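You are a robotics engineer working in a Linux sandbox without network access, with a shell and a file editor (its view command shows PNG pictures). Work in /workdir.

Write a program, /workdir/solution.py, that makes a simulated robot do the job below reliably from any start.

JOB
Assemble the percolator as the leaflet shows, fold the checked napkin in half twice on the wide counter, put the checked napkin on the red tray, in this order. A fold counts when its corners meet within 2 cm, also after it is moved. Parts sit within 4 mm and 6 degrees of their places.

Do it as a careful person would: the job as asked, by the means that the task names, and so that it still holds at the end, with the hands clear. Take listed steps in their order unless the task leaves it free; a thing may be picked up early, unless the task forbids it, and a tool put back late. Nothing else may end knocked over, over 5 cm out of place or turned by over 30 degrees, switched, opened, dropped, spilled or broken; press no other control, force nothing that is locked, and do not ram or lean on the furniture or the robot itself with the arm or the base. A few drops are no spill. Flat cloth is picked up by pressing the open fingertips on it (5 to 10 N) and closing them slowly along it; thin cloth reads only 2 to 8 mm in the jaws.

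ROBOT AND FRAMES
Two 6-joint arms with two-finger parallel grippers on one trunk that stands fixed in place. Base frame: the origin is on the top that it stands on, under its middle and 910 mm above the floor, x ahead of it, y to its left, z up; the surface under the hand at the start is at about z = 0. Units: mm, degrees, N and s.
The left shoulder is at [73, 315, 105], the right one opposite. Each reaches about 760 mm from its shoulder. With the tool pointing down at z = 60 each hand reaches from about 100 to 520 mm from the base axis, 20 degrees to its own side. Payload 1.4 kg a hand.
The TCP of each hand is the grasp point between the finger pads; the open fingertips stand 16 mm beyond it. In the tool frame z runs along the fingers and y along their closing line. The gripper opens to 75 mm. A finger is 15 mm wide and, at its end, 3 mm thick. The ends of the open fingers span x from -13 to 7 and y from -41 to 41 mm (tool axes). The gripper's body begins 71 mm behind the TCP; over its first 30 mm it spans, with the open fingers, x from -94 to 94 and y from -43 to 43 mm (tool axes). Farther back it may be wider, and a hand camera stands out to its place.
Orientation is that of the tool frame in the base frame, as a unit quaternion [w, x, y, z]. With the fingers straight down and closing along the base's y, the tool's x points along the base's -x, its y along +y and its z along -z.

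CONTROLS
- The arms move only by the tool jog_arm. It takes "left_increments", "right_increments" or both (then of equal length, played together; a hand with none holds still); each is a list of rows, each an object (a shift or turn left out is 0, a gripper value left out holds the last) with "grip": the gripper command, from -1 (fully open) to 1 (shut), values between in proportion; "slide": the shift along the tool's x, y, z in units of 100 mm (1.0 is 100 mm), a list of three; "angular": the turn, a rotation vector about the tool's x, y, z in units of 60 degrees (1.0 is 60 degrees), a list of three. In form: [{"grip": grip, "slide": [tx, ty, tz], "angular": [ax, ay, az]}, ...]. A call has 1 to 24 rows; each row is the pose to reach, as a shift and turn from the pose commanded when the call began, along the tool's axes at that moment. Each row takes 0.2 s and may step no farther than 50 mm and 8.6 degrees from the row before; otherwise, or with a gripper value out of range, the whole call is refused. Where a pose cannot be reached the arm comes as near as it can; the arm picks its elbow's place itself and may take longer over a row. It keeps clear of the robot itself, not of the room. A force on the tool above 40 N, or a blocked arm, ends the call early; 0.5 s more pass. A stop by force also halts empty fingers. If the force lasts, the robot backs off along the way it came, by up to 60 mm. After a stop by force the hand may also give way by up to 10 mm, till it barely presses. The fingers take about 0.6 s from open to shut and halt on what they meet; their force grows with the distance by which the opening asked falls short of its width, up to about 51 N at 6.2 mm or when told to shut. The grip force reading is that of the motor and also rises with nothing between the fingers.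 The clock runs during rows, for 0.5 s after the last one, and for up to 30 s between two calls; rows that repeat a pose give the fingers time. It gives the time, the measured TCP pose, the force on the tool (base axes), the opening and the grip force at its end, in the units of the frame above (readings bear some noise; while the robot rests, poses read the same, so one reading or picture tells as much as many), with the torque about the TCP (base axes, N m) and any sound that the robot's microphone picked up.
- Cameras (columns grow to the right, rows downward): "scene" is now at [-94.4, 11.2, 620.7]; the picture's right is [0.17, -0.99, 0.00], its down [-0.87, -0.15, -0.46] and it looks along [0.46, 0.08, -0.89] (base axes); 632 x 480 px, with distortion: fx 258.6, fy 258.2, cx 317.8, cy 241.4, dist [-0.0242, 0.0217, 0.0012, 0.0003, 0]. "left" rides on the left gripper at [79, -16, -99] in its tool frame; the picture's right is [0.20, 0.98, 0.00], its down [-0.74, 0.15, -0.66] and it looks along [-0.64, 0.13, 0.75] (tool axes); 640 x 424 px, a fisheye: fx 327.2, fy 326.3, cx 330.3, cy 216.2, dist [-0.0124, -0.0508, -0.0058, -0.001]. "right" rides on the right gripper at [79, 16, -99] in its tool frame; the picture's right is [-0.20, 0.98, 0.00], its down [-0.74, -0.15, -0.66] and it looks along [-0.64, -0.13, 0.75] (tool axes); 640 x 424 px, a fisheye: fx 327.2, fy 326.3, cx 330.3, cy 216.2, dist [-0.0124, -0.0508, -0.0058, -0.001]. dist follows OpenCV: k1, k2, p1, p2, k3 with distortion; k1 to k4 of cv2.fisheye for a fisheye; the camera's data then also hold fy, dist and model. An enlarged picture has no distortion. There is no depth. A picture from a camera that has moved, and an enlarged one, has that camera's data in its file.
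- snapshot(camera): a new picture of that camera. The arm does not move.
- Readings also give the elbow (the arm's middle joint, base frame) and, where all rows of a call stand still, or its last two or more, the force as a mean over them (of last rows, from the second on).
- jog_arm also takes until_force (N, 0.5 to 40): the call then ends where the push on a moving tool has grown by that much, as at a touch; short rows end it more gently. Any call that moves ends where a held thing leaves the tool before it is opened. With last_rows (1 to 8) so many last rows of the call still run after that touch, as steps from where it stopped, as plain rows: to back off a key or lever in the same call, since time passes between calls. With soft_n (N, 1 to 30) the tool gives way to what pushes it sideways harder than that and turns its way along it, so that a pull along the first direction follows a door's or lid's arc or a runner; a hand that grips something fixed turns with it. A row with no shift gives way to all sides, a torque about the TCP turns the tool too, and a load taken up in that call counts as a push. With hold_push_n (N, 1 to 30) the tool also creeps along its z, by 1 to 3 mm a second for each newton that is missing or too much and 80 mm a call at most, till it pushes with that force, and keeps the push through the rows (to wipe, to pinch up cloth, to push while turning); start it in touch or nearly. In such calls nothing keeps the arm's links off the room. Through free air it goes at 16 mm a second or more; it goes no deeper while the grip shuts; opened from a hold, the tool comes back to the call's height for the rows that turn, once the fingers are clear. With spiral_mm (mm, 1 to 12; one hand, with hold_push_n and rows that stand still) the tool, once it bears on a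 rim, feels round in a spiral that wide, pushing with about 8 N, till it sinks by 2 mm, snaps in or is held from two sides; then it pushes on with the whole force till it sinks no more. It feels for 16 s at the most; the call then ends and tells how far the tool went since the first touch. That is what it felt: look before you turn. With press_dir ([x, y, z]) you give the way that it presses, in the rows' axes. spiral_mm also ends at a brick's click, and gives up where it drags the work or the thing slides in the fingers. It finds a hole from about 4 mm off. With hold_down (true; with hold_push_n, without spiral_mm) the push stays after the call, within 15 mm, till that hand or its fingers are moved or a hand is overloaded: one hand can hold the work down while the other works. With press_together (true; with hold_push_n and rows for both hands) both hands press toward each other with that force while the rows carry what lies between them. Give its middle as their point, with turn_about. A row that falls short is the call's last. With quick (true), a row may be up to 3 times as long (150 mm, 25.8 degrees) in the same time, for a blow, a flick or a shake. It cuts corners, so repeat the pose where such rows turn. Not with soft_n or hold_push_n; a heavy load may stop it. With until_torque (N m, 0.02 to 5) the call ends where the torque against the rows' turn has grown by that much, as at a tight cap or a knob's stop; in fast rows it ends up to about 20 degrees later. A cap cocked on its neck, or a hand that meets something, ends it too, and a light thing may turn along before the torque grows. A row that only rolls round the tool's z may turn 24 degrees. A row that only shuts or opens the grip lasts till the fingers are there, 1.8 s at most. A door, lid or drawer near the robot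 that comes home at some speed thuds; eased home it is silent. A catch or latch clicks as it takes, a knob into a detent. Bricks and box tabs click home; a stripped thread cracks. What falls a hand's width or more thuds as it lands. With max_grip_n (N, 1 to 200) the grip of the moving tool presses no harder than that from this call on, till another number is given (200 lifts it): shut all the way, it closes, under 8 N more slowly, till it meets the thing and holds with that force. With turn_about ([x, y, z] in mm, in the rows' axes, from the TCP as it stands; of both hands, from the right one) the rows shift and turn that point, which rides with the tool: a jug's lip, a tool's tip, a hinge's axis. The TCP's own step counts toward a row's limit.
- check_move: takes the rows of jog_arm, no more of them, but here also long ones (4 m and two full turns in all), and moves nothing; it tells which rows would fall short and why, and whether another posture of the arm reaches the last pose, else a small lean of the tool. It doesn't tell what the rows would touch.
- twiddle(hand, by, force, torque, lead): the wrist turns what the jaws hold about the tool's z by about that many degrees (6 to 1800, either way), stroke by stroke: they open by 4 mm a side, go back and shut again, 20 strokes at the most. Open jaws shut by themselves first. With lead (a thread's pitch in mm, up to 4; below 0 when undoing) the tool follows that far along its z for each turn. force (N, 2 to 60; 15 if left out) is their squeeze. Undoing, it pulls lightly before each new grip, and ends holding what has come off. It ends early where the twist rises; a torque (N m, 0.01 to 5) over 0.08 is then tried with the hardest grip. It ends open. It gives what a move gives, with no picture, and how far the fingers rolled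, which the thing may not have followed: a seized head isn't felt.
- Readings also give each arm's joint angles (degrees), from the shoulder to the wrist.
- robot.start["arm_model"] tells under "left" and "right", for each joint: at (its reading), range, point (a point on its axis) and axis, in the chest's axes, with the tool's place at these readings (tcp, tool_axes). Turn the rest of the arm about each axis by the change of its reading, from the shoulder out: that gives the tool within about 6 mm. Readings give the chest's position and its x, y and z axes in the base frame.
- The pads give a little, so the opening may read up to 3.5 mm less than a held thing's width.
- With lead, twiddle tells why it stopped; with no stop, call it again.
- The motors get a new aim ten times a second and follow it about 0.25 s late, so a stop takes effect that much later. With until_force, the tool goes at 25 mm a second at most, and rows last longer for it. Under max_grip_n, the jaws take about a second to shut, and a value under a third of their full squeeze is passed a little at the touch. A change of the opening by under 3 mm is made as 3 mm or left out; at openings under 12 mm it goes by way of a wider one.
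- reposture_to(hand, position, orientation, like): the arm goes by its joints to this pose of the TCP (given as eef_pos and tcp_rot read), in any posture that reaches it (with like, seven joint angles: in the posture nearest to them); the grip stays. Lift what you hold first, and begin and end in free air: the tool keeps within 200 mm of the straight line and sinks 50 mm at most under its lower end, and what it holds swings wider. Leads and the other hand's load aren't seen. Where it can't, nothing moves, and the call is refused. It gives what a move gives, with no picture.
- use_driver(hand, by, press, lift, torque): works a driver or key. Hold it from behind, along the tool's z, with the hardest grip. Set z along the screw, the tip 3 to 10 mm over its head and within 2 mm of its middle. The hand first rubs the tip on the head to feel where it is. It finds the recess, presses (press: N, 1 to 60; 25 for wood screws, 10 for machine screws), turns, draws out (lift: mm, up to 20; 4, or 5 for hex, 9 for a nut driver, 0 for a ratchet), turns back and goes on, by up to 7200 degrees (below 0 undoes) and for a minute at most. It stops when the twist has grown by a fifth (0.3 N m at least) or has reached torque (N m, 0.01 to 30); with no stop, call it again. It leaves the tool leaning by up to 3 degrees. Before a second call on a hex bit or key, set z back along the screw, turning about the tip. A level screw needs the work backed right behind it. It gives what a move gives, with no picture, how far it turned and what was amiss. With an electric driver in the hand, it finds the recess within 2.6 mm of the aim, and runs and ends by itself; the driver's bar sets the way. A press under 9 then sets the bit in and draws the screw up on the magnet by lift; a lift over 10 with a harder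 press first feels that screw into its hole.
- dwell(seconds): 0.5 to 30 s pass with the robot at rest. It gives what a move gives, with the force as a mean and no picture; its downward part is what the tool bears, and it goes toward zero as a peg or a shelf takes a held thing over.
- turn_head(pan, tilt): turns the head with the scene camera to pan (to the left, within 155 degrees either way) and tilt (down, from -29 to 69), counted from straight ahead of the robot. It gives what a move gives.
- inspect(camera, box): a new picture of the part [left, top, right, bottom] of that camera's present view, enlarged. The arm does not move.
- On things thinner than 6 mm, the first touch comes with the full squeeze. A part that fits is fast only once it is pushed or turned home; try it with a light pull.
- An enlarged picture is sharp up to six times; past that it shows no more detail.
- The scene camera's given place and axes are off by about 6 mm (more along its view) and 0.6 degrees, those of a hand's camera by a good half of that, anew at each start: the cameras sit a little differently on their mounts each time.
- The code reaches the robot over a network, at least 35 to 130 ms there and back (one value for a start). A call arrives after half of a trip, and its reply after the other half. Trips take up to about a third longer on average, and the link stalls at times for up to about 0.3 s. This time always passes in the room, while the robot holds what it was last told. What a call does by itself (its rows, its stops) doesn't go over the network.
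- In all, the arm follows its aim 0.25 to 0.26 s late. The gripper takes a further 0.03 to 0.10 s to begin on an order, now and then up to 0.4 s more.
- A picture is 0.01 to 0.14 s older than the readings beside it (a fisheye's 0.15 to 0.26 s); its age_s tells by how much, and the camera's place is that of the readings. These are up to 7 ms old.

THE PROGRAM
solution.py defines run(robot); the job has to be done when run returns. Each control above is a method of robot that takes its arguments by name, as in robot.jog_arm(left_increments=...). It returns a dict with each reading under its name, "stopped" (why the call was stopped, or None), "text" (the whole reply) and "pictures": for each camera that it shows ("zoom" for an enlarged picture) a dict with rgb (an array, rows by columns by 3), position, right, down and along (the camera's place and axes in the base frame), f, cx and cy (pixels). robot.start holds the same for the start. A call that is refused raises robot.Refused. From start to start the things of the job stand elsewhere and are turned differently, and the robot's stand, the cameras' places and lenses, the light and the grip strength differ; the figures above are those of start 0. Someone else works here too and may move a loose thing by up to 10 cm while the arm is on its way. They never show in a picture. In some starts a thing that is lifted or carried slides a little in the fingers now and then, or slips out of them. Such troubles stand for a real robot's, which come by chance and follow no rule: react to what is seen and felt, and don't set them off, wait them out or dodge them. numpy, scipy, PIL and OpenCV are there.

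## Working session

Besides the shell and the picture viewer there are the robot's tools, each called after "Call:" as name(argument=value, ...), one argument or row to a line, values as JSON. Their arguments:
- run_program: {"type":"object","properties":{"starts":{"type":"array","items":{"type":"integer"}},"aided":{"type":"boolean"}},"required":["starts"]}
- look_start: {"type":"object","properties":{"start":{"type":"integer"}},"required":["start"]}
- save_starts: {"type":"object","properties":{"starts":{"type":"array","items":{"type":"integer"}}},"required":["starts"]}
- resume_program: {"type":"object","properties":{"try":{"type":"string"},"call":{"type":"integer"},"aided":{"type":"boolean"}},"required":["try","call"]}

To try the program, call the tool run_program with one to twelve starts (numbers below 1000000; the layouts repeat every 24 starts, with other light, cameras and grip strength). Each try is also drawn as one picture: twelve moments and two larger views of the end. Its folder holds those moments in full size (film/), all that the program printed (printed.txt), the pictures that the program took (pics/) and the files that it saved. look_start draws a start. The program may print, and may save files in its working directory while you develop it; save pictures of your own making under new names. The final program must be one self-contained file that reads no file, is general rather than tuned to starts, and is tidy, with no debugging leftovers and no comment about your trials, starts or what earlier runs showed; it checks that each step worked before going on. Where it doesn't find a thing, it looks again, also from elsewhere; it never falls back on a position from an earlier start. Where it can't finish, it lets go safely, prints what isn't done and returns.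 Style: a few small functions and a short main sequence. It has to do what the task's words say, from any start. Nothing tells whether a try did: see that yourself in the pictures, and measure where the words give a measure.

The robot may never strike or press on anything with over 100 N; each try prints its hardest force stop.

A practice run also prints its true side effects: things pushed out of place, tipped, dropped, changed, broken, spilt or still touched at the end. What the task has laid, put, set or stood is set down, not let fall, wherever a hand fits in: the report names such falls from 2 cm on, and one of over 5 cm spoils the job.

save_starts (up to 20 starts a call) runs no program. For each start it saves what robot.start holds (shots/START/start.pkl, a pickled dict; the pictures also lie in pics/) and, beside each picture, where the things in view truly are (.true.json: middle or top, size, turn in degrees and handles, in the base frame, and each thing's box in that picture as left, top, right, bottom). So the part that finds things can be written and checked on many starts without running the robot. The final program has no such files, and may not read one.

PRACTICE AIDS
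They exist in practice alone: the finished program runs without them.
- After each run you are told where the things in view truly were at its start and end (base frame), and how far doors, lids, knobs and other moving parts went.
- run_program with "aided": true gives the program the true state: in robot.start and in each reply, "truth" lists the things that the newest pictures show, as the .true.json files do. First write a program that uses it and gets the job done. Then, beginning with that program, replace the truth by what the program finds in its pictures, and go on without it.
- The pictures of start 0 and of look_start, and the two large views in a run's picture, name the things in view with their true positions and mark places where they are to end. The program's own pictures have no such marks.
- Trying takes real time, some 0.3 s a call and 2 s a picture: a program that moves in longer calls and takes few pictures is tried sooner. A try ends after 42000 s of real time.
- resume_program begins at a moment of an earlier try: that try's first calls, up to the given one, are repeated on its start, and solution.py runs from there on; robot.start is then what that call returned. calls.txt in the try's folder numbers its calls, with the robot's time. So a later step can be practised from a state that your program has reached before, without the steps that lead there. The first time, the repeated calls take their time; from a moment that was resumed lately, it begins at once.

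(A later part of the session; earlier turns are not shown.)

View /workdir/pics/m.png

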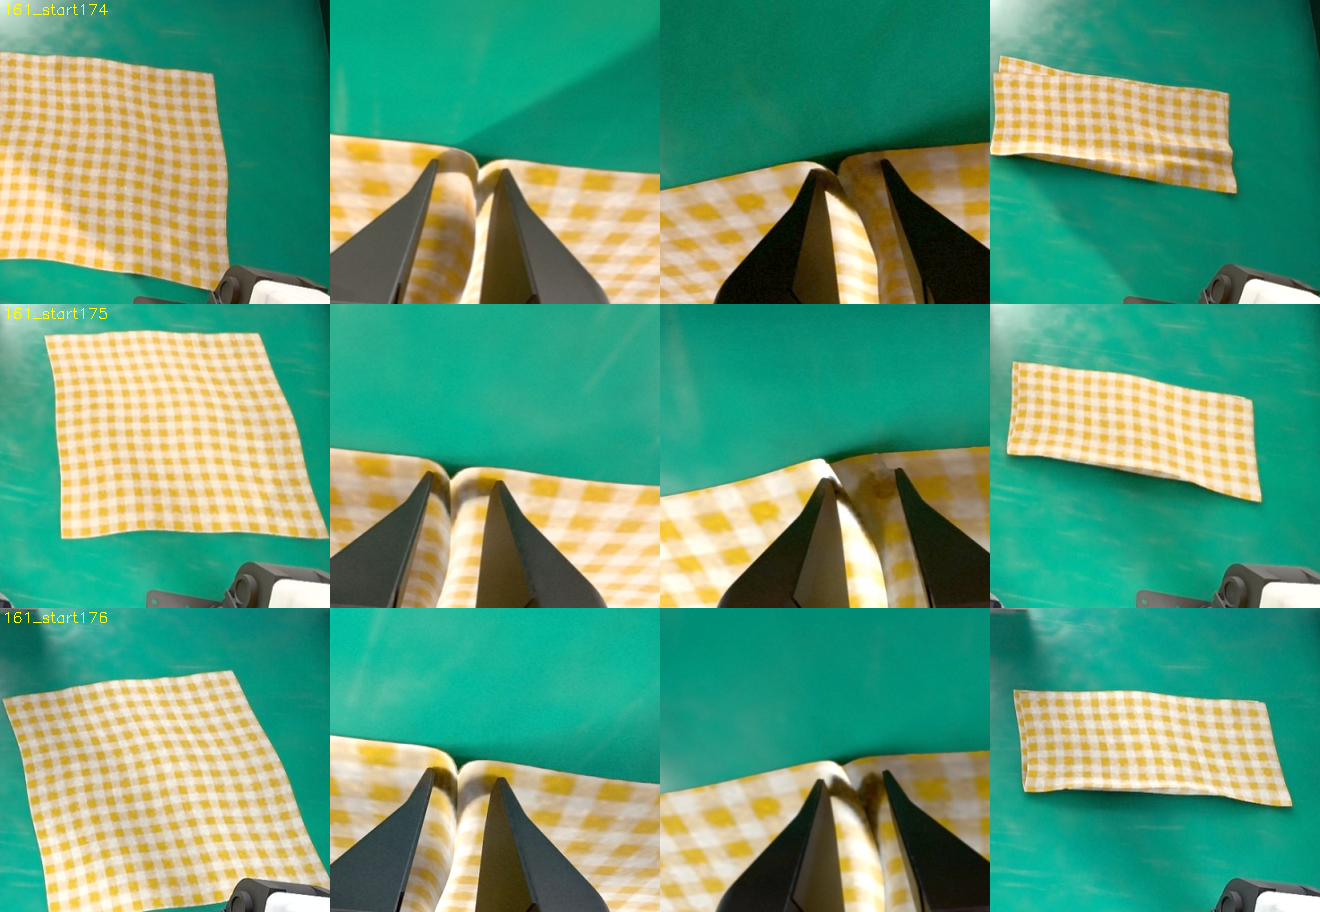

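```bash
cd /workdir && cat dev/src/f_folding.py && cat dev/variant.py
```

```text
# ---------------------------------------------------------------- handling the napkin

PRESS = 9  # the force of the fingertips on the cloth
LEVEL = -1  # the tilt at which both fingers bear about alike once they press
LANDING = 275  # x of the fingertips when they have laid a fold down
ON_CLOTH = lattice(range(-30, 26, 5), [LEVEL], [0])
IN_AIR = lattice(range(-30, 51, 5), range(-10, 61, 10), [0])
AT_CORNER = {'left': lattice((25, 35), [-7.5], (40, 50)), 'right': lattice((0, 10), [-6.3], [-35])}
BITE, SCRAPE = {'left': 38, 'right': 46}, 10  # the opening and the force with which a corner is scraped up
LYING = np.array([172, 159])  # how long the lying half looks on its right and left side when the corners will meet
LIFT, INSET = 130, 12  # where the fingertips hold a corner: over the counter while the crease forms, and in from the side
SIDE = 343  # of the open napkin
AMPLE = 22  # room for a hand


def slanted(arm, p, forward, lean, tilt, swing):
    """The pose with the tips at p that closes along `forward` turned by the swing, tilts that way and leans inward."""
    yaw = heading(forward) + swing
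    return tilted(tips_at(p, yaw - 90 * arm.sign, lean), towards(yaw), tilt)


def upper_side(T):
    """The way from the lower finger of a tilted hand to the upper one."""
    return T[:3, 1] * np.sign(T[2, 1])


def plan_hands(points, forward, wishes, stances, posts):
    """For both hands, the stances (lean, tilt, skew) nearest to the wished ones that leave them room; and that room."""
    rooms, bodies, costs = [], [], []
    for arm, p in points.items():
        room, body = zip(*(arm.clearance(slanted(arm, p, forward, *stance), posts) for stance in stances))
        rooms.append(np.array(room))
        bodies.append(np.array(body))
        costs.append(np.sum(((stances - wishes[arm]) / [20, 15, 12]) ** 2, 1) + 0.5 * np.maximum(15 - rooms[-1], 0))
    a, b = bodies[0][:, None, :, None], bodies[1][:, None]
    apart = np.min(norm(a[..., :3] - b[..., :3]) - a[..., 3] - b[..., 3], (2, 3))
    i, j = np.unravel_index(np.argmin(costs[0][:, None] + costs[1] + 0.5 * np.maximum(30 - apart, 0)), apart.shape)
    return dict(zip(points, stances[[i, j]])), min(rooms[0][i], rooms[1][j], apart[i, j])


def roomiest(arm, poses, posts):
    """The room that the hand has in the best of the poses, earlier ones preferred, and the index of that one."""
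    best = (-np.inf, 0)
    for i, T in enumerate(poses):
        if best[0] < AMPLE - i:
            best = max(best, (min(arm.clearance(T, posts)[0], AMPLE) - i, i))
    return best


def motion(centre, move, angle):
    """A level motion that turns things about the centre and shifts them."""
    return rigid(about_z(angle), centre + move) @ rigid(p=-centre)


def oblong_room(poses, half, posts):
    """The room between the posts and an oblong with these half sides at the poses (x, y, heading)."""
    room = np.inf
    for place, radius, _ in posts:
        d = (place[0] - poses[..., 0] + 1j * (place[1] - poses[..., 1])) * np.exp(-1j * np.radians(poses[..., 2]))
        dx, dy = np.abs(d.real) - half[0], np.abs(d.imag) - half[1]
        room = np.minimum(room, np.hypot(np.maximum(dx, 0), np.maximum(dy, 0)) + np.minimum(np.maximum(dx, dy), 0) - radius)
    return room


class Napkin:
    """Where the napkin lies, and the ways of sliding it."""

    def __init__(self, rig):
        self.rig = rig
        self.posts = self.seen = self.rim = self.corners = None

    def look(self, near=None):
        """Find the napkin, on the counter's right part or near a given place."""
        self.seen = overview(self.rig, COUNTER if near is None else plane(near - 200, near + 200, 1, 2))
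        self.rim = silhouette(self.seen)
        self.corners = corners_of(self.rim)
        self.C = report(self)  # dbg
        if near is not None and norm(self.middle - near) > 70:
            self.look(self.middle)

    def survey(self, near=None):
        """Begin a step with the hands clear, and with a new look at the napkin and at what stands round it."""
        self.rig.withdraw()
        self.look(near)
        self.posts, self.rig.on_cloth = obstacles(self.rig), True

    @property
    def folds(self):
        """How often the napkin is folded, by its size."""
        errors = np.abs(np.sort(self.sides) - SIDE / np.array([[1, 1], [2, 1], [2, 2]])).max(1)
        if errors.min() > 40:
            raise Trouble('the napkin does not lie flat and square')
        return errors.argmin()

    @property
    def middle(self):
        return self.corners.mean(0)

    @property
    def forward(self):
        near_left, near_right, far_right, far_left = self.corners
        return unit(far_left - near_left + far_right - near_right)

    @property
    def sides(self):
        """The napkin's lengths away from the robot and across."""
        edges = norm(self.corners - np.roll(self.corners, 1, 0))
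        return np.array([edges[::2].mean(), edges[1::2].mean()])

    @property
    def barriers(self):
        """The posts that the lying napkin can run into."""
        bases = [(arm.base + [0, y, 0], 50 - abs(y) / 4, 0) for arm in self.rig.arms for y in (-65, 0, 65)]
        return self.posts[:1] + self.posts[-3:] + bases

    def edge(self, p, way):
        """The point where the napkin ends, going that way from p."""
        offsets = self.rim - p
        reach = offsets[np.abs(offsets @ np.cross(way, UP)) < 25] @ way
        return p + way * np.median(reach[reach > 0])

    def check(self, arms, sigma):
        if not all(calibrate(arm, self.seen, sigma) for arm in arms):
            raise Trouble('the napkin is not where it was seen')

    def approach(self, arm, p, yaws, motions, width, force):
        """Press the open fingers on the cloth at p, in the pose that leaves the hand most room during the motions."""
        rig, poses = self.rig, [tips_at(p, yaw, lean) for yaw in yaws for lean in (0, -15, 15, -30, 30)]
        rooms = [min(arm.clearance(M @ T, self.posts)[0] for M in [np.eye(4), rigid(p=UP * 30), *motions]) for T in poses]
        best = np.argmax(np.minimum(rooms, 20) - [60 * T[2, 2] - 0.02 * arm.solve(T)[1] for T in poses])
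        say('  approach', arm.side, p[:2], yaws[best // 5], best % 5, rooms[best])  # dbg
        if rooms[best] < -10:
            raise Trouble('there is no room for the hand')
        rig.go({arm: arm.swing(arm.raised(poses[best], 210))}, width=width)
        rig.go({arm: arm.raised(poses[best], 110)})
        self.check([arm], 3)
        rig.go({arm: arm.raised(poses[best], 55)}, step=25)
        rig.settle({arm: shift(poses[best], UP * 22)}, 2, step=25)
        rig.touch(arm, p[2] + 1, force, 10)

    def slide(self, arm, p, motions, yaws=np.arange(0, 360, 15)):
        """Press on the cloth at p and take it through the motions; its layers keep their places on each other."""
        self.approach(arm, p, yaws, motions[::-3], 75, PRESS)
        arm.log = []  # dbg
        first = arm.pose
        for M in [*motions, motions[-1]]:
            self.rig.level([arm], PRESS)
            step = motion(arm.tip, (apply(M @ first, TIP) - arm.tip) * FLAT, np.degrees(gap(arm.pose, M @ first)[5]))
            self.rig.go({arm: step @ arm.pose}, 12, 5, hold_push_n=PRESS, press_dir=downward(arm), hold_down=True)
        say('  slid', (gap(first, arm.pose) * [1, 1, 1, 57, 57, 57])[[0, 1, 5]].round(), len(arm.log))  # dbg
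        self.rig.go({arm: shift(arm.pose, UP * 45)}, step=15)
        self.rig.rise(arm, 200)

    def arrange(self, half, hands, places, cost):
        """Slide the napkin to a place (x, y, heading) of low cost where each hand has room in one of its poses on it."""
        def worth(place):
            T = rigid(about_z(place[2]), place * FLAT)
            room = min(oblong_room(place, half, self.barriers) + 20, AMPLE)
            for arm, poses in hands.items():
                room = min(room, roomiest(arm, T @ poses, self.posts)[0]) if room > -20 else room
            return room - cost(place)

        goal = max(places, key=worth)
        for margin in (8, 12, 16, 24, 32):
            length, width = self.sides
            now = at_height(self.middle, heading(self.forward) + 90 * (length < 0.75 * width))
            say('arr', *now.round().astype(int), round(worth(now)), '>', *goal.astype(int), round(worth(goal)))  # dbg
            if worth(now) > worth(goal) - margin:
                return
            change = goal - now + UP * 5 * np.clip((goal - now)[2] / 3, -1, 1)
            motions = [motion(self.middle, step * FLAT, step[2]) for step in np.linspace(0, change, int(norm(change) / 11) + 3)[1:]]
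            self.slide(self.rig.right, self.middle, motions, now[2] + (np.arange(0, 360, 30) if half[0] == half[1] else np.array([90, 270, 290])))
            self.look()
        raise Trouble('the napkin does not slide to where there is room')


class Folding:
    """Folds the napkin by pinching it up along its middle with both hands and laying it down doubled."""

    def __init__(self, napkin):
        self.rig, self.napkin = napkin.rig, napkin

    def grips(self):
        """The points near the middle of the left and right edge at which the hands pinch."""
        napkin = self.napkin
        across = np.cross(UP, napkin.forward)
        return {arm: napkin.edge(napkin.middle, across * arm.sign) - across * arm.sign * 16 for arm in self.rig.arms}

    def route(self, grips, forward, stances, steps):
        """The hands' poses at each step (ahead, height, tilt) from the grip points, each planned from the one before."""
        paths = {arm: [] for arm in grips}
        for ahead, height, tilts in steps:
            points = {arm: p + forward * ahead + UP * height for arm, p in grips.items()}
            wishes = {arm: (stances[arm][0], tilt, 0) for arm, tilt in zip(grips, np.broadcast_to(tilts, 2))}
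            stances, room = plan_hands(points, forward, wishes, IN_AIR, self.napkin.posts)
            if room < 8: say('  tight', ahead, height, *stances.values(), room)  # dbg
            for arm in grips:
                paths[arm].append(slanted(arm, points[arm], forward, *stances[arm]))
        return paths

    def descend(self, grips, stances, opening):
        """Bring the open hands just over the grip points, checking on the way that they see the napkin where it was."""
        rig, forward = self.rig, self.napkin.forward
        paths = self.route(grips, forward, stances, [(0, 80, 0), (0, 130, 0), (0, 240, 30)])
        low = {arm: slanted(arm, grips[arm], forward, *stances[arm]) for arm in grips}
        rig.go({arm: arm.swing(path[2]) for arm, path in paths.items()}, width=75)
        rig.go({arm: path[1] for arm, path in paths.items()})
        for arm in grips:
            if not arm.mount.any():
                arm.find_mount()
        self.napkin.check(grips, 0.5)
        rig.go({arm: [paths[arm][0], shift(low[arm], UP * 30)] for arm in grips}, step=25, width=opening)
        self.napkin.check(grips, 0.5)
        rig.settle({arm: shift(T, UP * 10) for arm, T in low.items()}, 1.2, step=25)
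        return low

    def pinch(self, opening, press_till):
        """Press the fingertips on the cloth, gather a ridge between them, and shut them on it."""
        rig, arms = self.rig, self.rig.arms
        for arm in arms:
            arm.log = []  # dbg
            rig.touch(arm, 0, PRESS, 8, hold_down=True)
        for width in range(opening - 12, max(press_till, 12) - 1, -12):
            rig.level(arms, PRESS)
            for arm in arms: arm.log.append(0)  # dbg
            rig.jog(dict.fromkeys(arms, [jog_row(np.eye(4), width + more) for more in (8, 4, 0, 0)]),
                    hold_push_n=PRESS, press_dir=downward(*arms), hold_down=True)
        say('level', *[str(a.log).replace(',', '') for a in arms]); [close(a, 'o') for a in arms]  # dbg
        if press_till:
            for arm in arms:
                rig.push(arm, 1, 10)
        options = {} if press_till else dict(hold_push_n=PRESS, press_dir=downward(*arms))
        while not rig.jog(dict.fromkeys(arms, [jog_row(np.eye(4), 0)] * 3), **options):
            pass
        say('pinch', *[arm.width for arm in arms])  # dbg
        if min(arm.width for arm in arms) < 1:
            raise Trouble('the fingers catch no cloth')

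    def touch_down(self):
        """Feel for the lying cloth, as the hands' heights are not known well where they lay it down."""
        for arm in self.rig.arms:
            self.rig.touch(arm, 3, 2, 6)

    def let_go(self, forward, stances):
        """Raise the upper fingers of the tilted hands off the cloth, and draw the lower ones out from under it."""
        rig = self.rig
        opened = {arm: shift(arm.pose, 18 * upper_side(arm.pose)) for arm in rig.arms}
        rig.go(opened, step=8, width=38)
        close(rig.right, 'e')  # dbg
        clear = {arm: apply(T, TIP) - 25 * unit(T[:3, 2] * FLAT) for arm, T in opened.items()}
        rig.go(self.route(clear, forward, stances, [(0, 10, 45), (-10, 30, 45), (20, 145, 45)]), step=15)

    def landing(self):
        """The place between the pot and the microwave where a fold is laid down."""
        pot, (wall, radius, _) = self.napkin.posts[0][0], self.napkin.posts[-1]
        return np.array([LANDING, min((pot[1] - 44 + wall[1] + radius) / 2, -150), 0])

    def first_fold(self):
        """Pinch the napkin up along its middle till both halves hang, and lay it down doubled."""
        rig, napkin, hang = self.rig, self.napkin, SIDE / 2 - 10
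        hands = {arm: [slanted(arm, [0, arm.sign * 155, 0], towards(0), lean, LEVEL, 0) for lean in (-25, -15, 0, 10, 20)] for arm in rig.arms}
        now = at_height(napkin.middle, heading(napkin.forward))
        napkin.arrange((175, 175), hands, now + lattice(range(-135, 46, 15), range(-90, 61, 15), [0]),
                       lambda place: 0.06 * norm(place - now))
        keep(rig)  # dbg
        grips, forward = self.grips(), napkin.forward
        stances, room = plan_hands(grips, forward, dict.fromkeys(grips, (0, LEVEL, 0)), ON_CLOTH, napkin.posts)
        say('stances', *stances.values(), room)  # dbg
        low = self.descend(grips, stances, 50)
        self.pinch(50, 26)
        apart = {arm: np.cross(UP, forward) * arm.sign * 4 for arm in grips}
        grips = {arm: p + apart[arm] for arm, p in grips.items()}
        rig.go({arm: shift(T, UP * 55 + apart[arm]) for arm, T in low.items()}, step=15)
        rig.go(self.route(grips, forward, stances, [(0, 70, 0), (0, 110, 10), (0, hang + 20, 30)]), step=15)
        half = norm(np.subtract(*grips.values())) / 2
        ends = {arm: self.landing() + [0, arm.sign * half, 0] for arm in grips}
        steps = [(hang + 45, hang + 20, 40), (hang + 25, hang, 40), (hang - 20, hang - 20, 40), (hang - 60, hang - 52, 40), (10, 20, 45), (0, 13, 45)]
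        paths = self.route(ends, towards(0), stances, steps)
        rig.go({arm: path[0] for arm, path in paths.items()}, step=15)
        rig.go({arm: path[1:] for arm, path in paths.items()}, step=15)
        self.touch_down()
        rig.settle({arm: shift(path[-1], [0, -4 * arm.sign, 0]) for arm, path in paths.items()}, 2.5, step=10)
        self.let_go(towards(0), stances)

    def second_fold(self):
        """Turn the doubled napkin lengthwise, take its far corners, draw it out a little, and lay them on the near ones."""
        rig, napkin, arms = self.rig, self.napkin, self.rig.arms[::-1]
        hands = {arm: [slanted(arm, [160, arm.sign * 75, 0], towards(0), *stance) for stance in AT_CORNER[arm.side]] for arm in arms}
        napkin.arrange((175, 88), hands, lattice((280, 295, 310), range(-260, -110, 10), (0, 8, 16, 24)),
                       lambda place: norm((place - self.landing() - [20, 25, 0]) * [0.3, 0.05, 0.4]))
        keep(rig)  # dbg
        grips = {arm: Corner(napkin, arm, corner).take() for arm, corner in zip(arms, napkin.corners[2:])}
        rel(napkin, 'held', rig.right.tip, rig.left.tip); keep(rig, 'held', napkin.corners, napkin.C, napkin.posts, FIRST, list(grips.values()))  # dbg
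        Flip(self, grips).run()

    def fold(self, number):
        """Make the first or the second fold, unless it is there already, and check it."""
        self.napkin.survey()
        if self.napkin.folds < number:
            (self.first_fold, self.second_fold)[self.napkin.folds]()
            self.napkin.look()
        if self.napkin.folds < number:
            raise Trouble('the fold has not formed')


class Flip:
    """Turns the far half over by its held corners. Where the crease forms decides whether the corners meet."""

    def __init__(self, folding, grips):
        self.folding, self.rig, self.grips = folding, folding.rig, grips
        self.forward, self.stances = folding.napkin.forward, dict.fromkeys(grips, (30, 0, 0))
        self.corner = folding.napkin.corners[1] + self.forward * 130  # the loose corner of the lying half
        self.span = None
        self.slack = np.array([0.0, 6.0])  # by how much the right and the left hand keep inside the usual arc

    def look(self, within):
        """Follow the lying half's loose corner, and tell where the crease's ends are if they show."""
        middle = self.corner + about_z(45) @ self.forward * 120
        view = self.rig.scene(middle[0] + np.array([-150, 130]), middle[1] + np.array([-150, 150]))
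        seen = layers(view, plane(middle - 180, middle + 180, 1, 1))
        rim, ways = silhouette(seen, 0.03), [about_z(angle) @ self.forward for angle in (-145, -40, 40)]
        corner, *crease = (p if stands_free(seen, p := outermost(rim, way), way) else p * np.nan for way in ways)
        if norm(corner - self.corner) < within:
            self.corner = corner
        warp(self, view, crease, self.excess(crease))  # dbg
        return crease

    def excess(self, crease):
        """How much too long the lying half is on the right and on the left; a hidden end is taken to be like the other."""
        sides = crease - self.corner
        excess = sides @ (unit(sides[0]) if np.isfinite(sides).all() else self.forward) - LYING
        known = np.abs(excess) < 45
        return np.where(known, excess, excess[known].sum())

    def lead(self, steps):
        """Take the held corners through the steps (ahead of the lying corner, height, tilt)."""
        left, paths = np.cross(UP, self.forward), {arm: [] for arm in self.grips}
        for step in steps:
            inward = unit(self.forward * (SIDE / 2 - step[0]) - UP * (step[1] - 15))
            ends = self.corner + left * INSET + [0 * UP, left * self.span + UP * 8] + np.outer(self.slack, inward)
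            for arm, path in self.folding.route(dict(zip(paths, ends)), self.forward, self.stances, [step]).items():
                paths[arm] += path
        self.rig.go(paths, step=12)
        self.rig.settle({arm: path[-1] for arm, path in paths.items()}, 3, step=12)

    def taut_span(self):
        """Part the hands till the cloth between them tugs at the resting one."""
        left, right = self.rig.arms
        way = unit(left.tip - right.tip)
        for step in range(14):
            rest = right.tip
            self.rig.go({left: shift(left.pose, way * 5)})
            LOG.append(f'{(left.tip - right.tip) @ way:.0f}' + f'+{(right.tip - rest) @ way:.1f}' * int(abs((right.tip - rest) @ way) > 0.25))  # dbg
            if step and (right.tip - rest) @ way > 0.7:
                break
        return norm(left.tip - right.tip)

    def draw_out(self):
        """Drag the napkin forward by its raised end. The nearer that brings the other end, the deeper the grips are."""
        closer = {arm: p - np.cross(UP, self.forward) * arm.sign * 6 for arm, p in self.grips.items()}
        self.rig.go(self.folding.route(closer, self.forward, self.stances, [(5, 60, 20), (30, 100, 30), (75, LIFT - 4, 40)]), step=12)
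        self.span = self.taut_span() - 11
        say('span', *LOG[:1], *LOG[-3:]); LOG.clear()  # dbg
        self.look(100)
        return np.clip(252 - (self.rig.right.tip - self.corner) @ self.forward, -5, 25)

    def turn_over(self):
        self.lead([(160, LIFT, 30)])
        self.look(50)
        self.lead([(112, 100, 30), (75, 65, 40)])
        seen_from_afar = self.corner
        with suppress(Trouble):
            self.corner = corner_seen(self.rig.right, self.corner, about_z(-145) @ self.forward, 25)
        self.lead([(45, 34, 40), (24, 15, (20, 40))])
        self.corner = seen_from_afar
        return self.excess(self.look(25))

    def let_go(self):
        """One hand after the other opens a little and combs its corner out."""
        rig = self.rig
        for arm in rig.arms:
            rig.go({arm: shift(arm.pose, 9 * upper_side(arm.pose))}, step=4, width=20)
            points = {other: other.tip + np.cross(UP, self.forward) * other.sign * 28 for other in rig.arms}
            rig.go({arm: self.folding.route(points, self.forward, self.stances, [(-35, 0, 30), (-38, 35, 30)])[arm]}, step=10)
            where(rig, self.forward, 'p', arm)  # dbg
        rig.go(self.folding.route({arm: arm.tip for arm in rig.arms}, self.forward, self.stances, [(30, 120, 45)]), step=15)

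    def run(self):
        depth = self.draw_out()
        self.slack = self.slack + 0.6 * depth - 10
        for attempt in range(3):
            excess = self.turn_over()
            if attempt == 2 or max(abs(excess[0]), abs(excess[1] - excess[0]) / 2) < 10 + 2 * attempt:
                break
            self.lead([(75, 65, 30), (160, LIFT - 10, 30)])
            self.slack = self.slack - np.clip(excess * [0.7, 0.5], -12, 12)
            self.lead([(230, LIFT - 10, 30), (262 - depth + self.slack[0], LIFT, 40)])
        self.lead([(26, 15, 40)])
        rig = self.rig; hand(rig.right, 'd'); hand(rig.left, 'd'); say('lay', *LOG); rel(self.folding.napkin, 'down', rig.right.tip); keep(rig, 'down', self.forward)  # dbg
        self.let_go()


class Corner:
    """A far corner of the doubled napkin, and the hand that takes it."""

    def __init__(self, napkin, arm, place):
        self.rig, self.napkin, self.arm, self.place = napkin.rig, napkin, arm, place
        self.bite, stances = BITE[arm.side], AT_CORNER[arm.side]
        room, best = roomiest(arm, [slanted(arm, place - napkin.forward * 12, napkin.forward, *stance) for stance in stances], napkin.posts)
        if room < 0:
            raise Trouble('there is no room for the hand')
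        self.stance = stances[best]
        self.out = about_z(self.stance[2]) @ napkin.forward

    def pose(self, distance, z):
        """The hand's pose at the height z, with the open outer finger that far beyond the corner."""
        p = self.place + self.out * (distance - self.bite / 2)
        return self.arm.raised(slanted(self.arm, p, self.napkin.forward, *self.stance), z)

    @property
    def slope(self):
        """The tilt that the hand really has; it nears zero as the inner finger comes down on the cloth."""
        closing = self.arm.pose[:3, 1]
        return np.degrees(np.arcsin(closing[2] * np.sign(closing @ self.out)))

    def locate(self):
        """Find the counter's height and the corner's place from close by."""
        rig, arm = self.rig, self.arm
        rig.go({arm: self.pose(15, 45)}, step=10, width=self.bite)
        self.place = corner_seen(arm, self.place, self.out, 40)
        rig.settle({arm: self.pose(15, 18)}, 3, step=15)
        rig.touch(arm, 0, 4, 8)
        self.place = corner_seen(arm, self.place, self.out, 40)
        if rig.robot.truth and arm is rig.right: FIRST.setdefault('map', (self.place - nap(rig)[0][0]) * FLAT)  # dbg
        rig.go({arm: shift(arm.pose, UP * 25)}, step=10)
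        return self.place

    def drag(self, distances, widths):
        arm = self.arm
        rows = [jog_row(inv(arm.pose) @ shift(arm.pose, -self.out * d), width) for d, width in zip(distances, widths)]
        self.rig.jog({arm: rows}, hold_push_n=SCRAPE, press_dir=downward(arm), hold_down=True)

    def scrape(self):
        """Sweep the corner into the jaws. The soft wrist, bent by the drag, keeps the outer finger under both layers."""
        rig, arm = self.rig, self.arm
        rig.settle({arm: self.pose(5, 8)}, step=10)
        rig.push(arm, SCRAPE, 6, hold_down=True)
        start = arm.tip
        self.log = [round((start - self.place) @ self.out + self.bite / 2), round((start - self.place) @ np.cross(UP, self.out))]; note = lambda: self.log.append((round(10 * self.slope), round((start - arm.tip) @ self.out)))  # dbg
        for _ in range(10):
            if (start - arm.tip) @ self.out < (3 if self.slope > -3.7 else 14):
                self.drag((3, 6, 9), [None] * 3)
        note(); close(arm, 'a' if arm is rig.right else 'A')  # dbg
        self.drag(np.arange(1, 7) * 1.5, self.bite - np.arange(1, 7) * 4)
        note(); close(arm, 'b' if arm is rig.right else 'B')  # dbg
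        rig.jaws(arm, 0, 0)

    def is_held(self):
        """Lift the corner and look whether a layer has stayed behind."""
        rig, arm = self.rig, self.arm
        rig.go({arm: shift(arm.pose, UP * 35 + self.out * 20)}, step=10)
        rig.go({arm: self.pose(-35, 50)}, step=10)
        rim = silhouette(layers(arm.look(), plane(self.place - 90, self.place + 90, 1, 1)), 0.05)
        cleared = (self.place - outermost(rim, self.out)) @ self.out
        say('scrape', arm.side[0], str(self.log).replace(' ', ''), arm.width, round(cleared), ints(in_tool(self.napkin)) * (arm is rig.right)); close(arm, 'c' if arm is rig.right else 'C')  # dbg
        return arm.width > 0.5 and cleared > (27 if arm is rig.left else 32)

    def take(self):
        """Get hold of the corner with all its layers, lean the hand out of the other's way, and tell where it is."""
        rig, arm = self.rig, self.arm
        rig.go({arm: arm.swing(self.pose(15, 220))}, width=self.bite)
        rig.go({arm: self.pose(15, 120)})
        calibrate(arm, self.napkin.seen, 2)
        home = self.locate()
        for _ in range(5):
            self.scrape()
            if self.is_held():
                self.place, self.stance = home, (30, 0, self.stance[2] / 2)
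                rig.go({arm: self.pose(self.bite / 2 - 40, 20)}, step=10)
                return home - self.out * 40
            rig.go({arm: self.pose(-11, 8)}, step=8)
            self.stance = self.stance * [1, 0, 1] + [0, max(self.stance[1], -6.5), 0]
            self.locate()
        raise Trouble('the fingers do not catch the corner')


def let_go(self):
    rig = self.rig
    self.span += 5
    self.lead([(26, 38, 40)])
    rig.go({arm: shift(arm.pose, 5 * upper_side(arm.pose)) for arm in rig.arms}, step=2, width=44)
    hand(rig.left, 'p'); where(rig, self.forward, 'p')
    points = {other: other.tip + np.cross(UP, self.forward) * other.sign * 28 for other in rig.arms}
    rig.go(self.folding.route(points, self.forward, self.stances, [(-30, 0, 35), (-30, 35, 35), (0, 120, 45)]), step=10)
Flip.let_go = let_go
```

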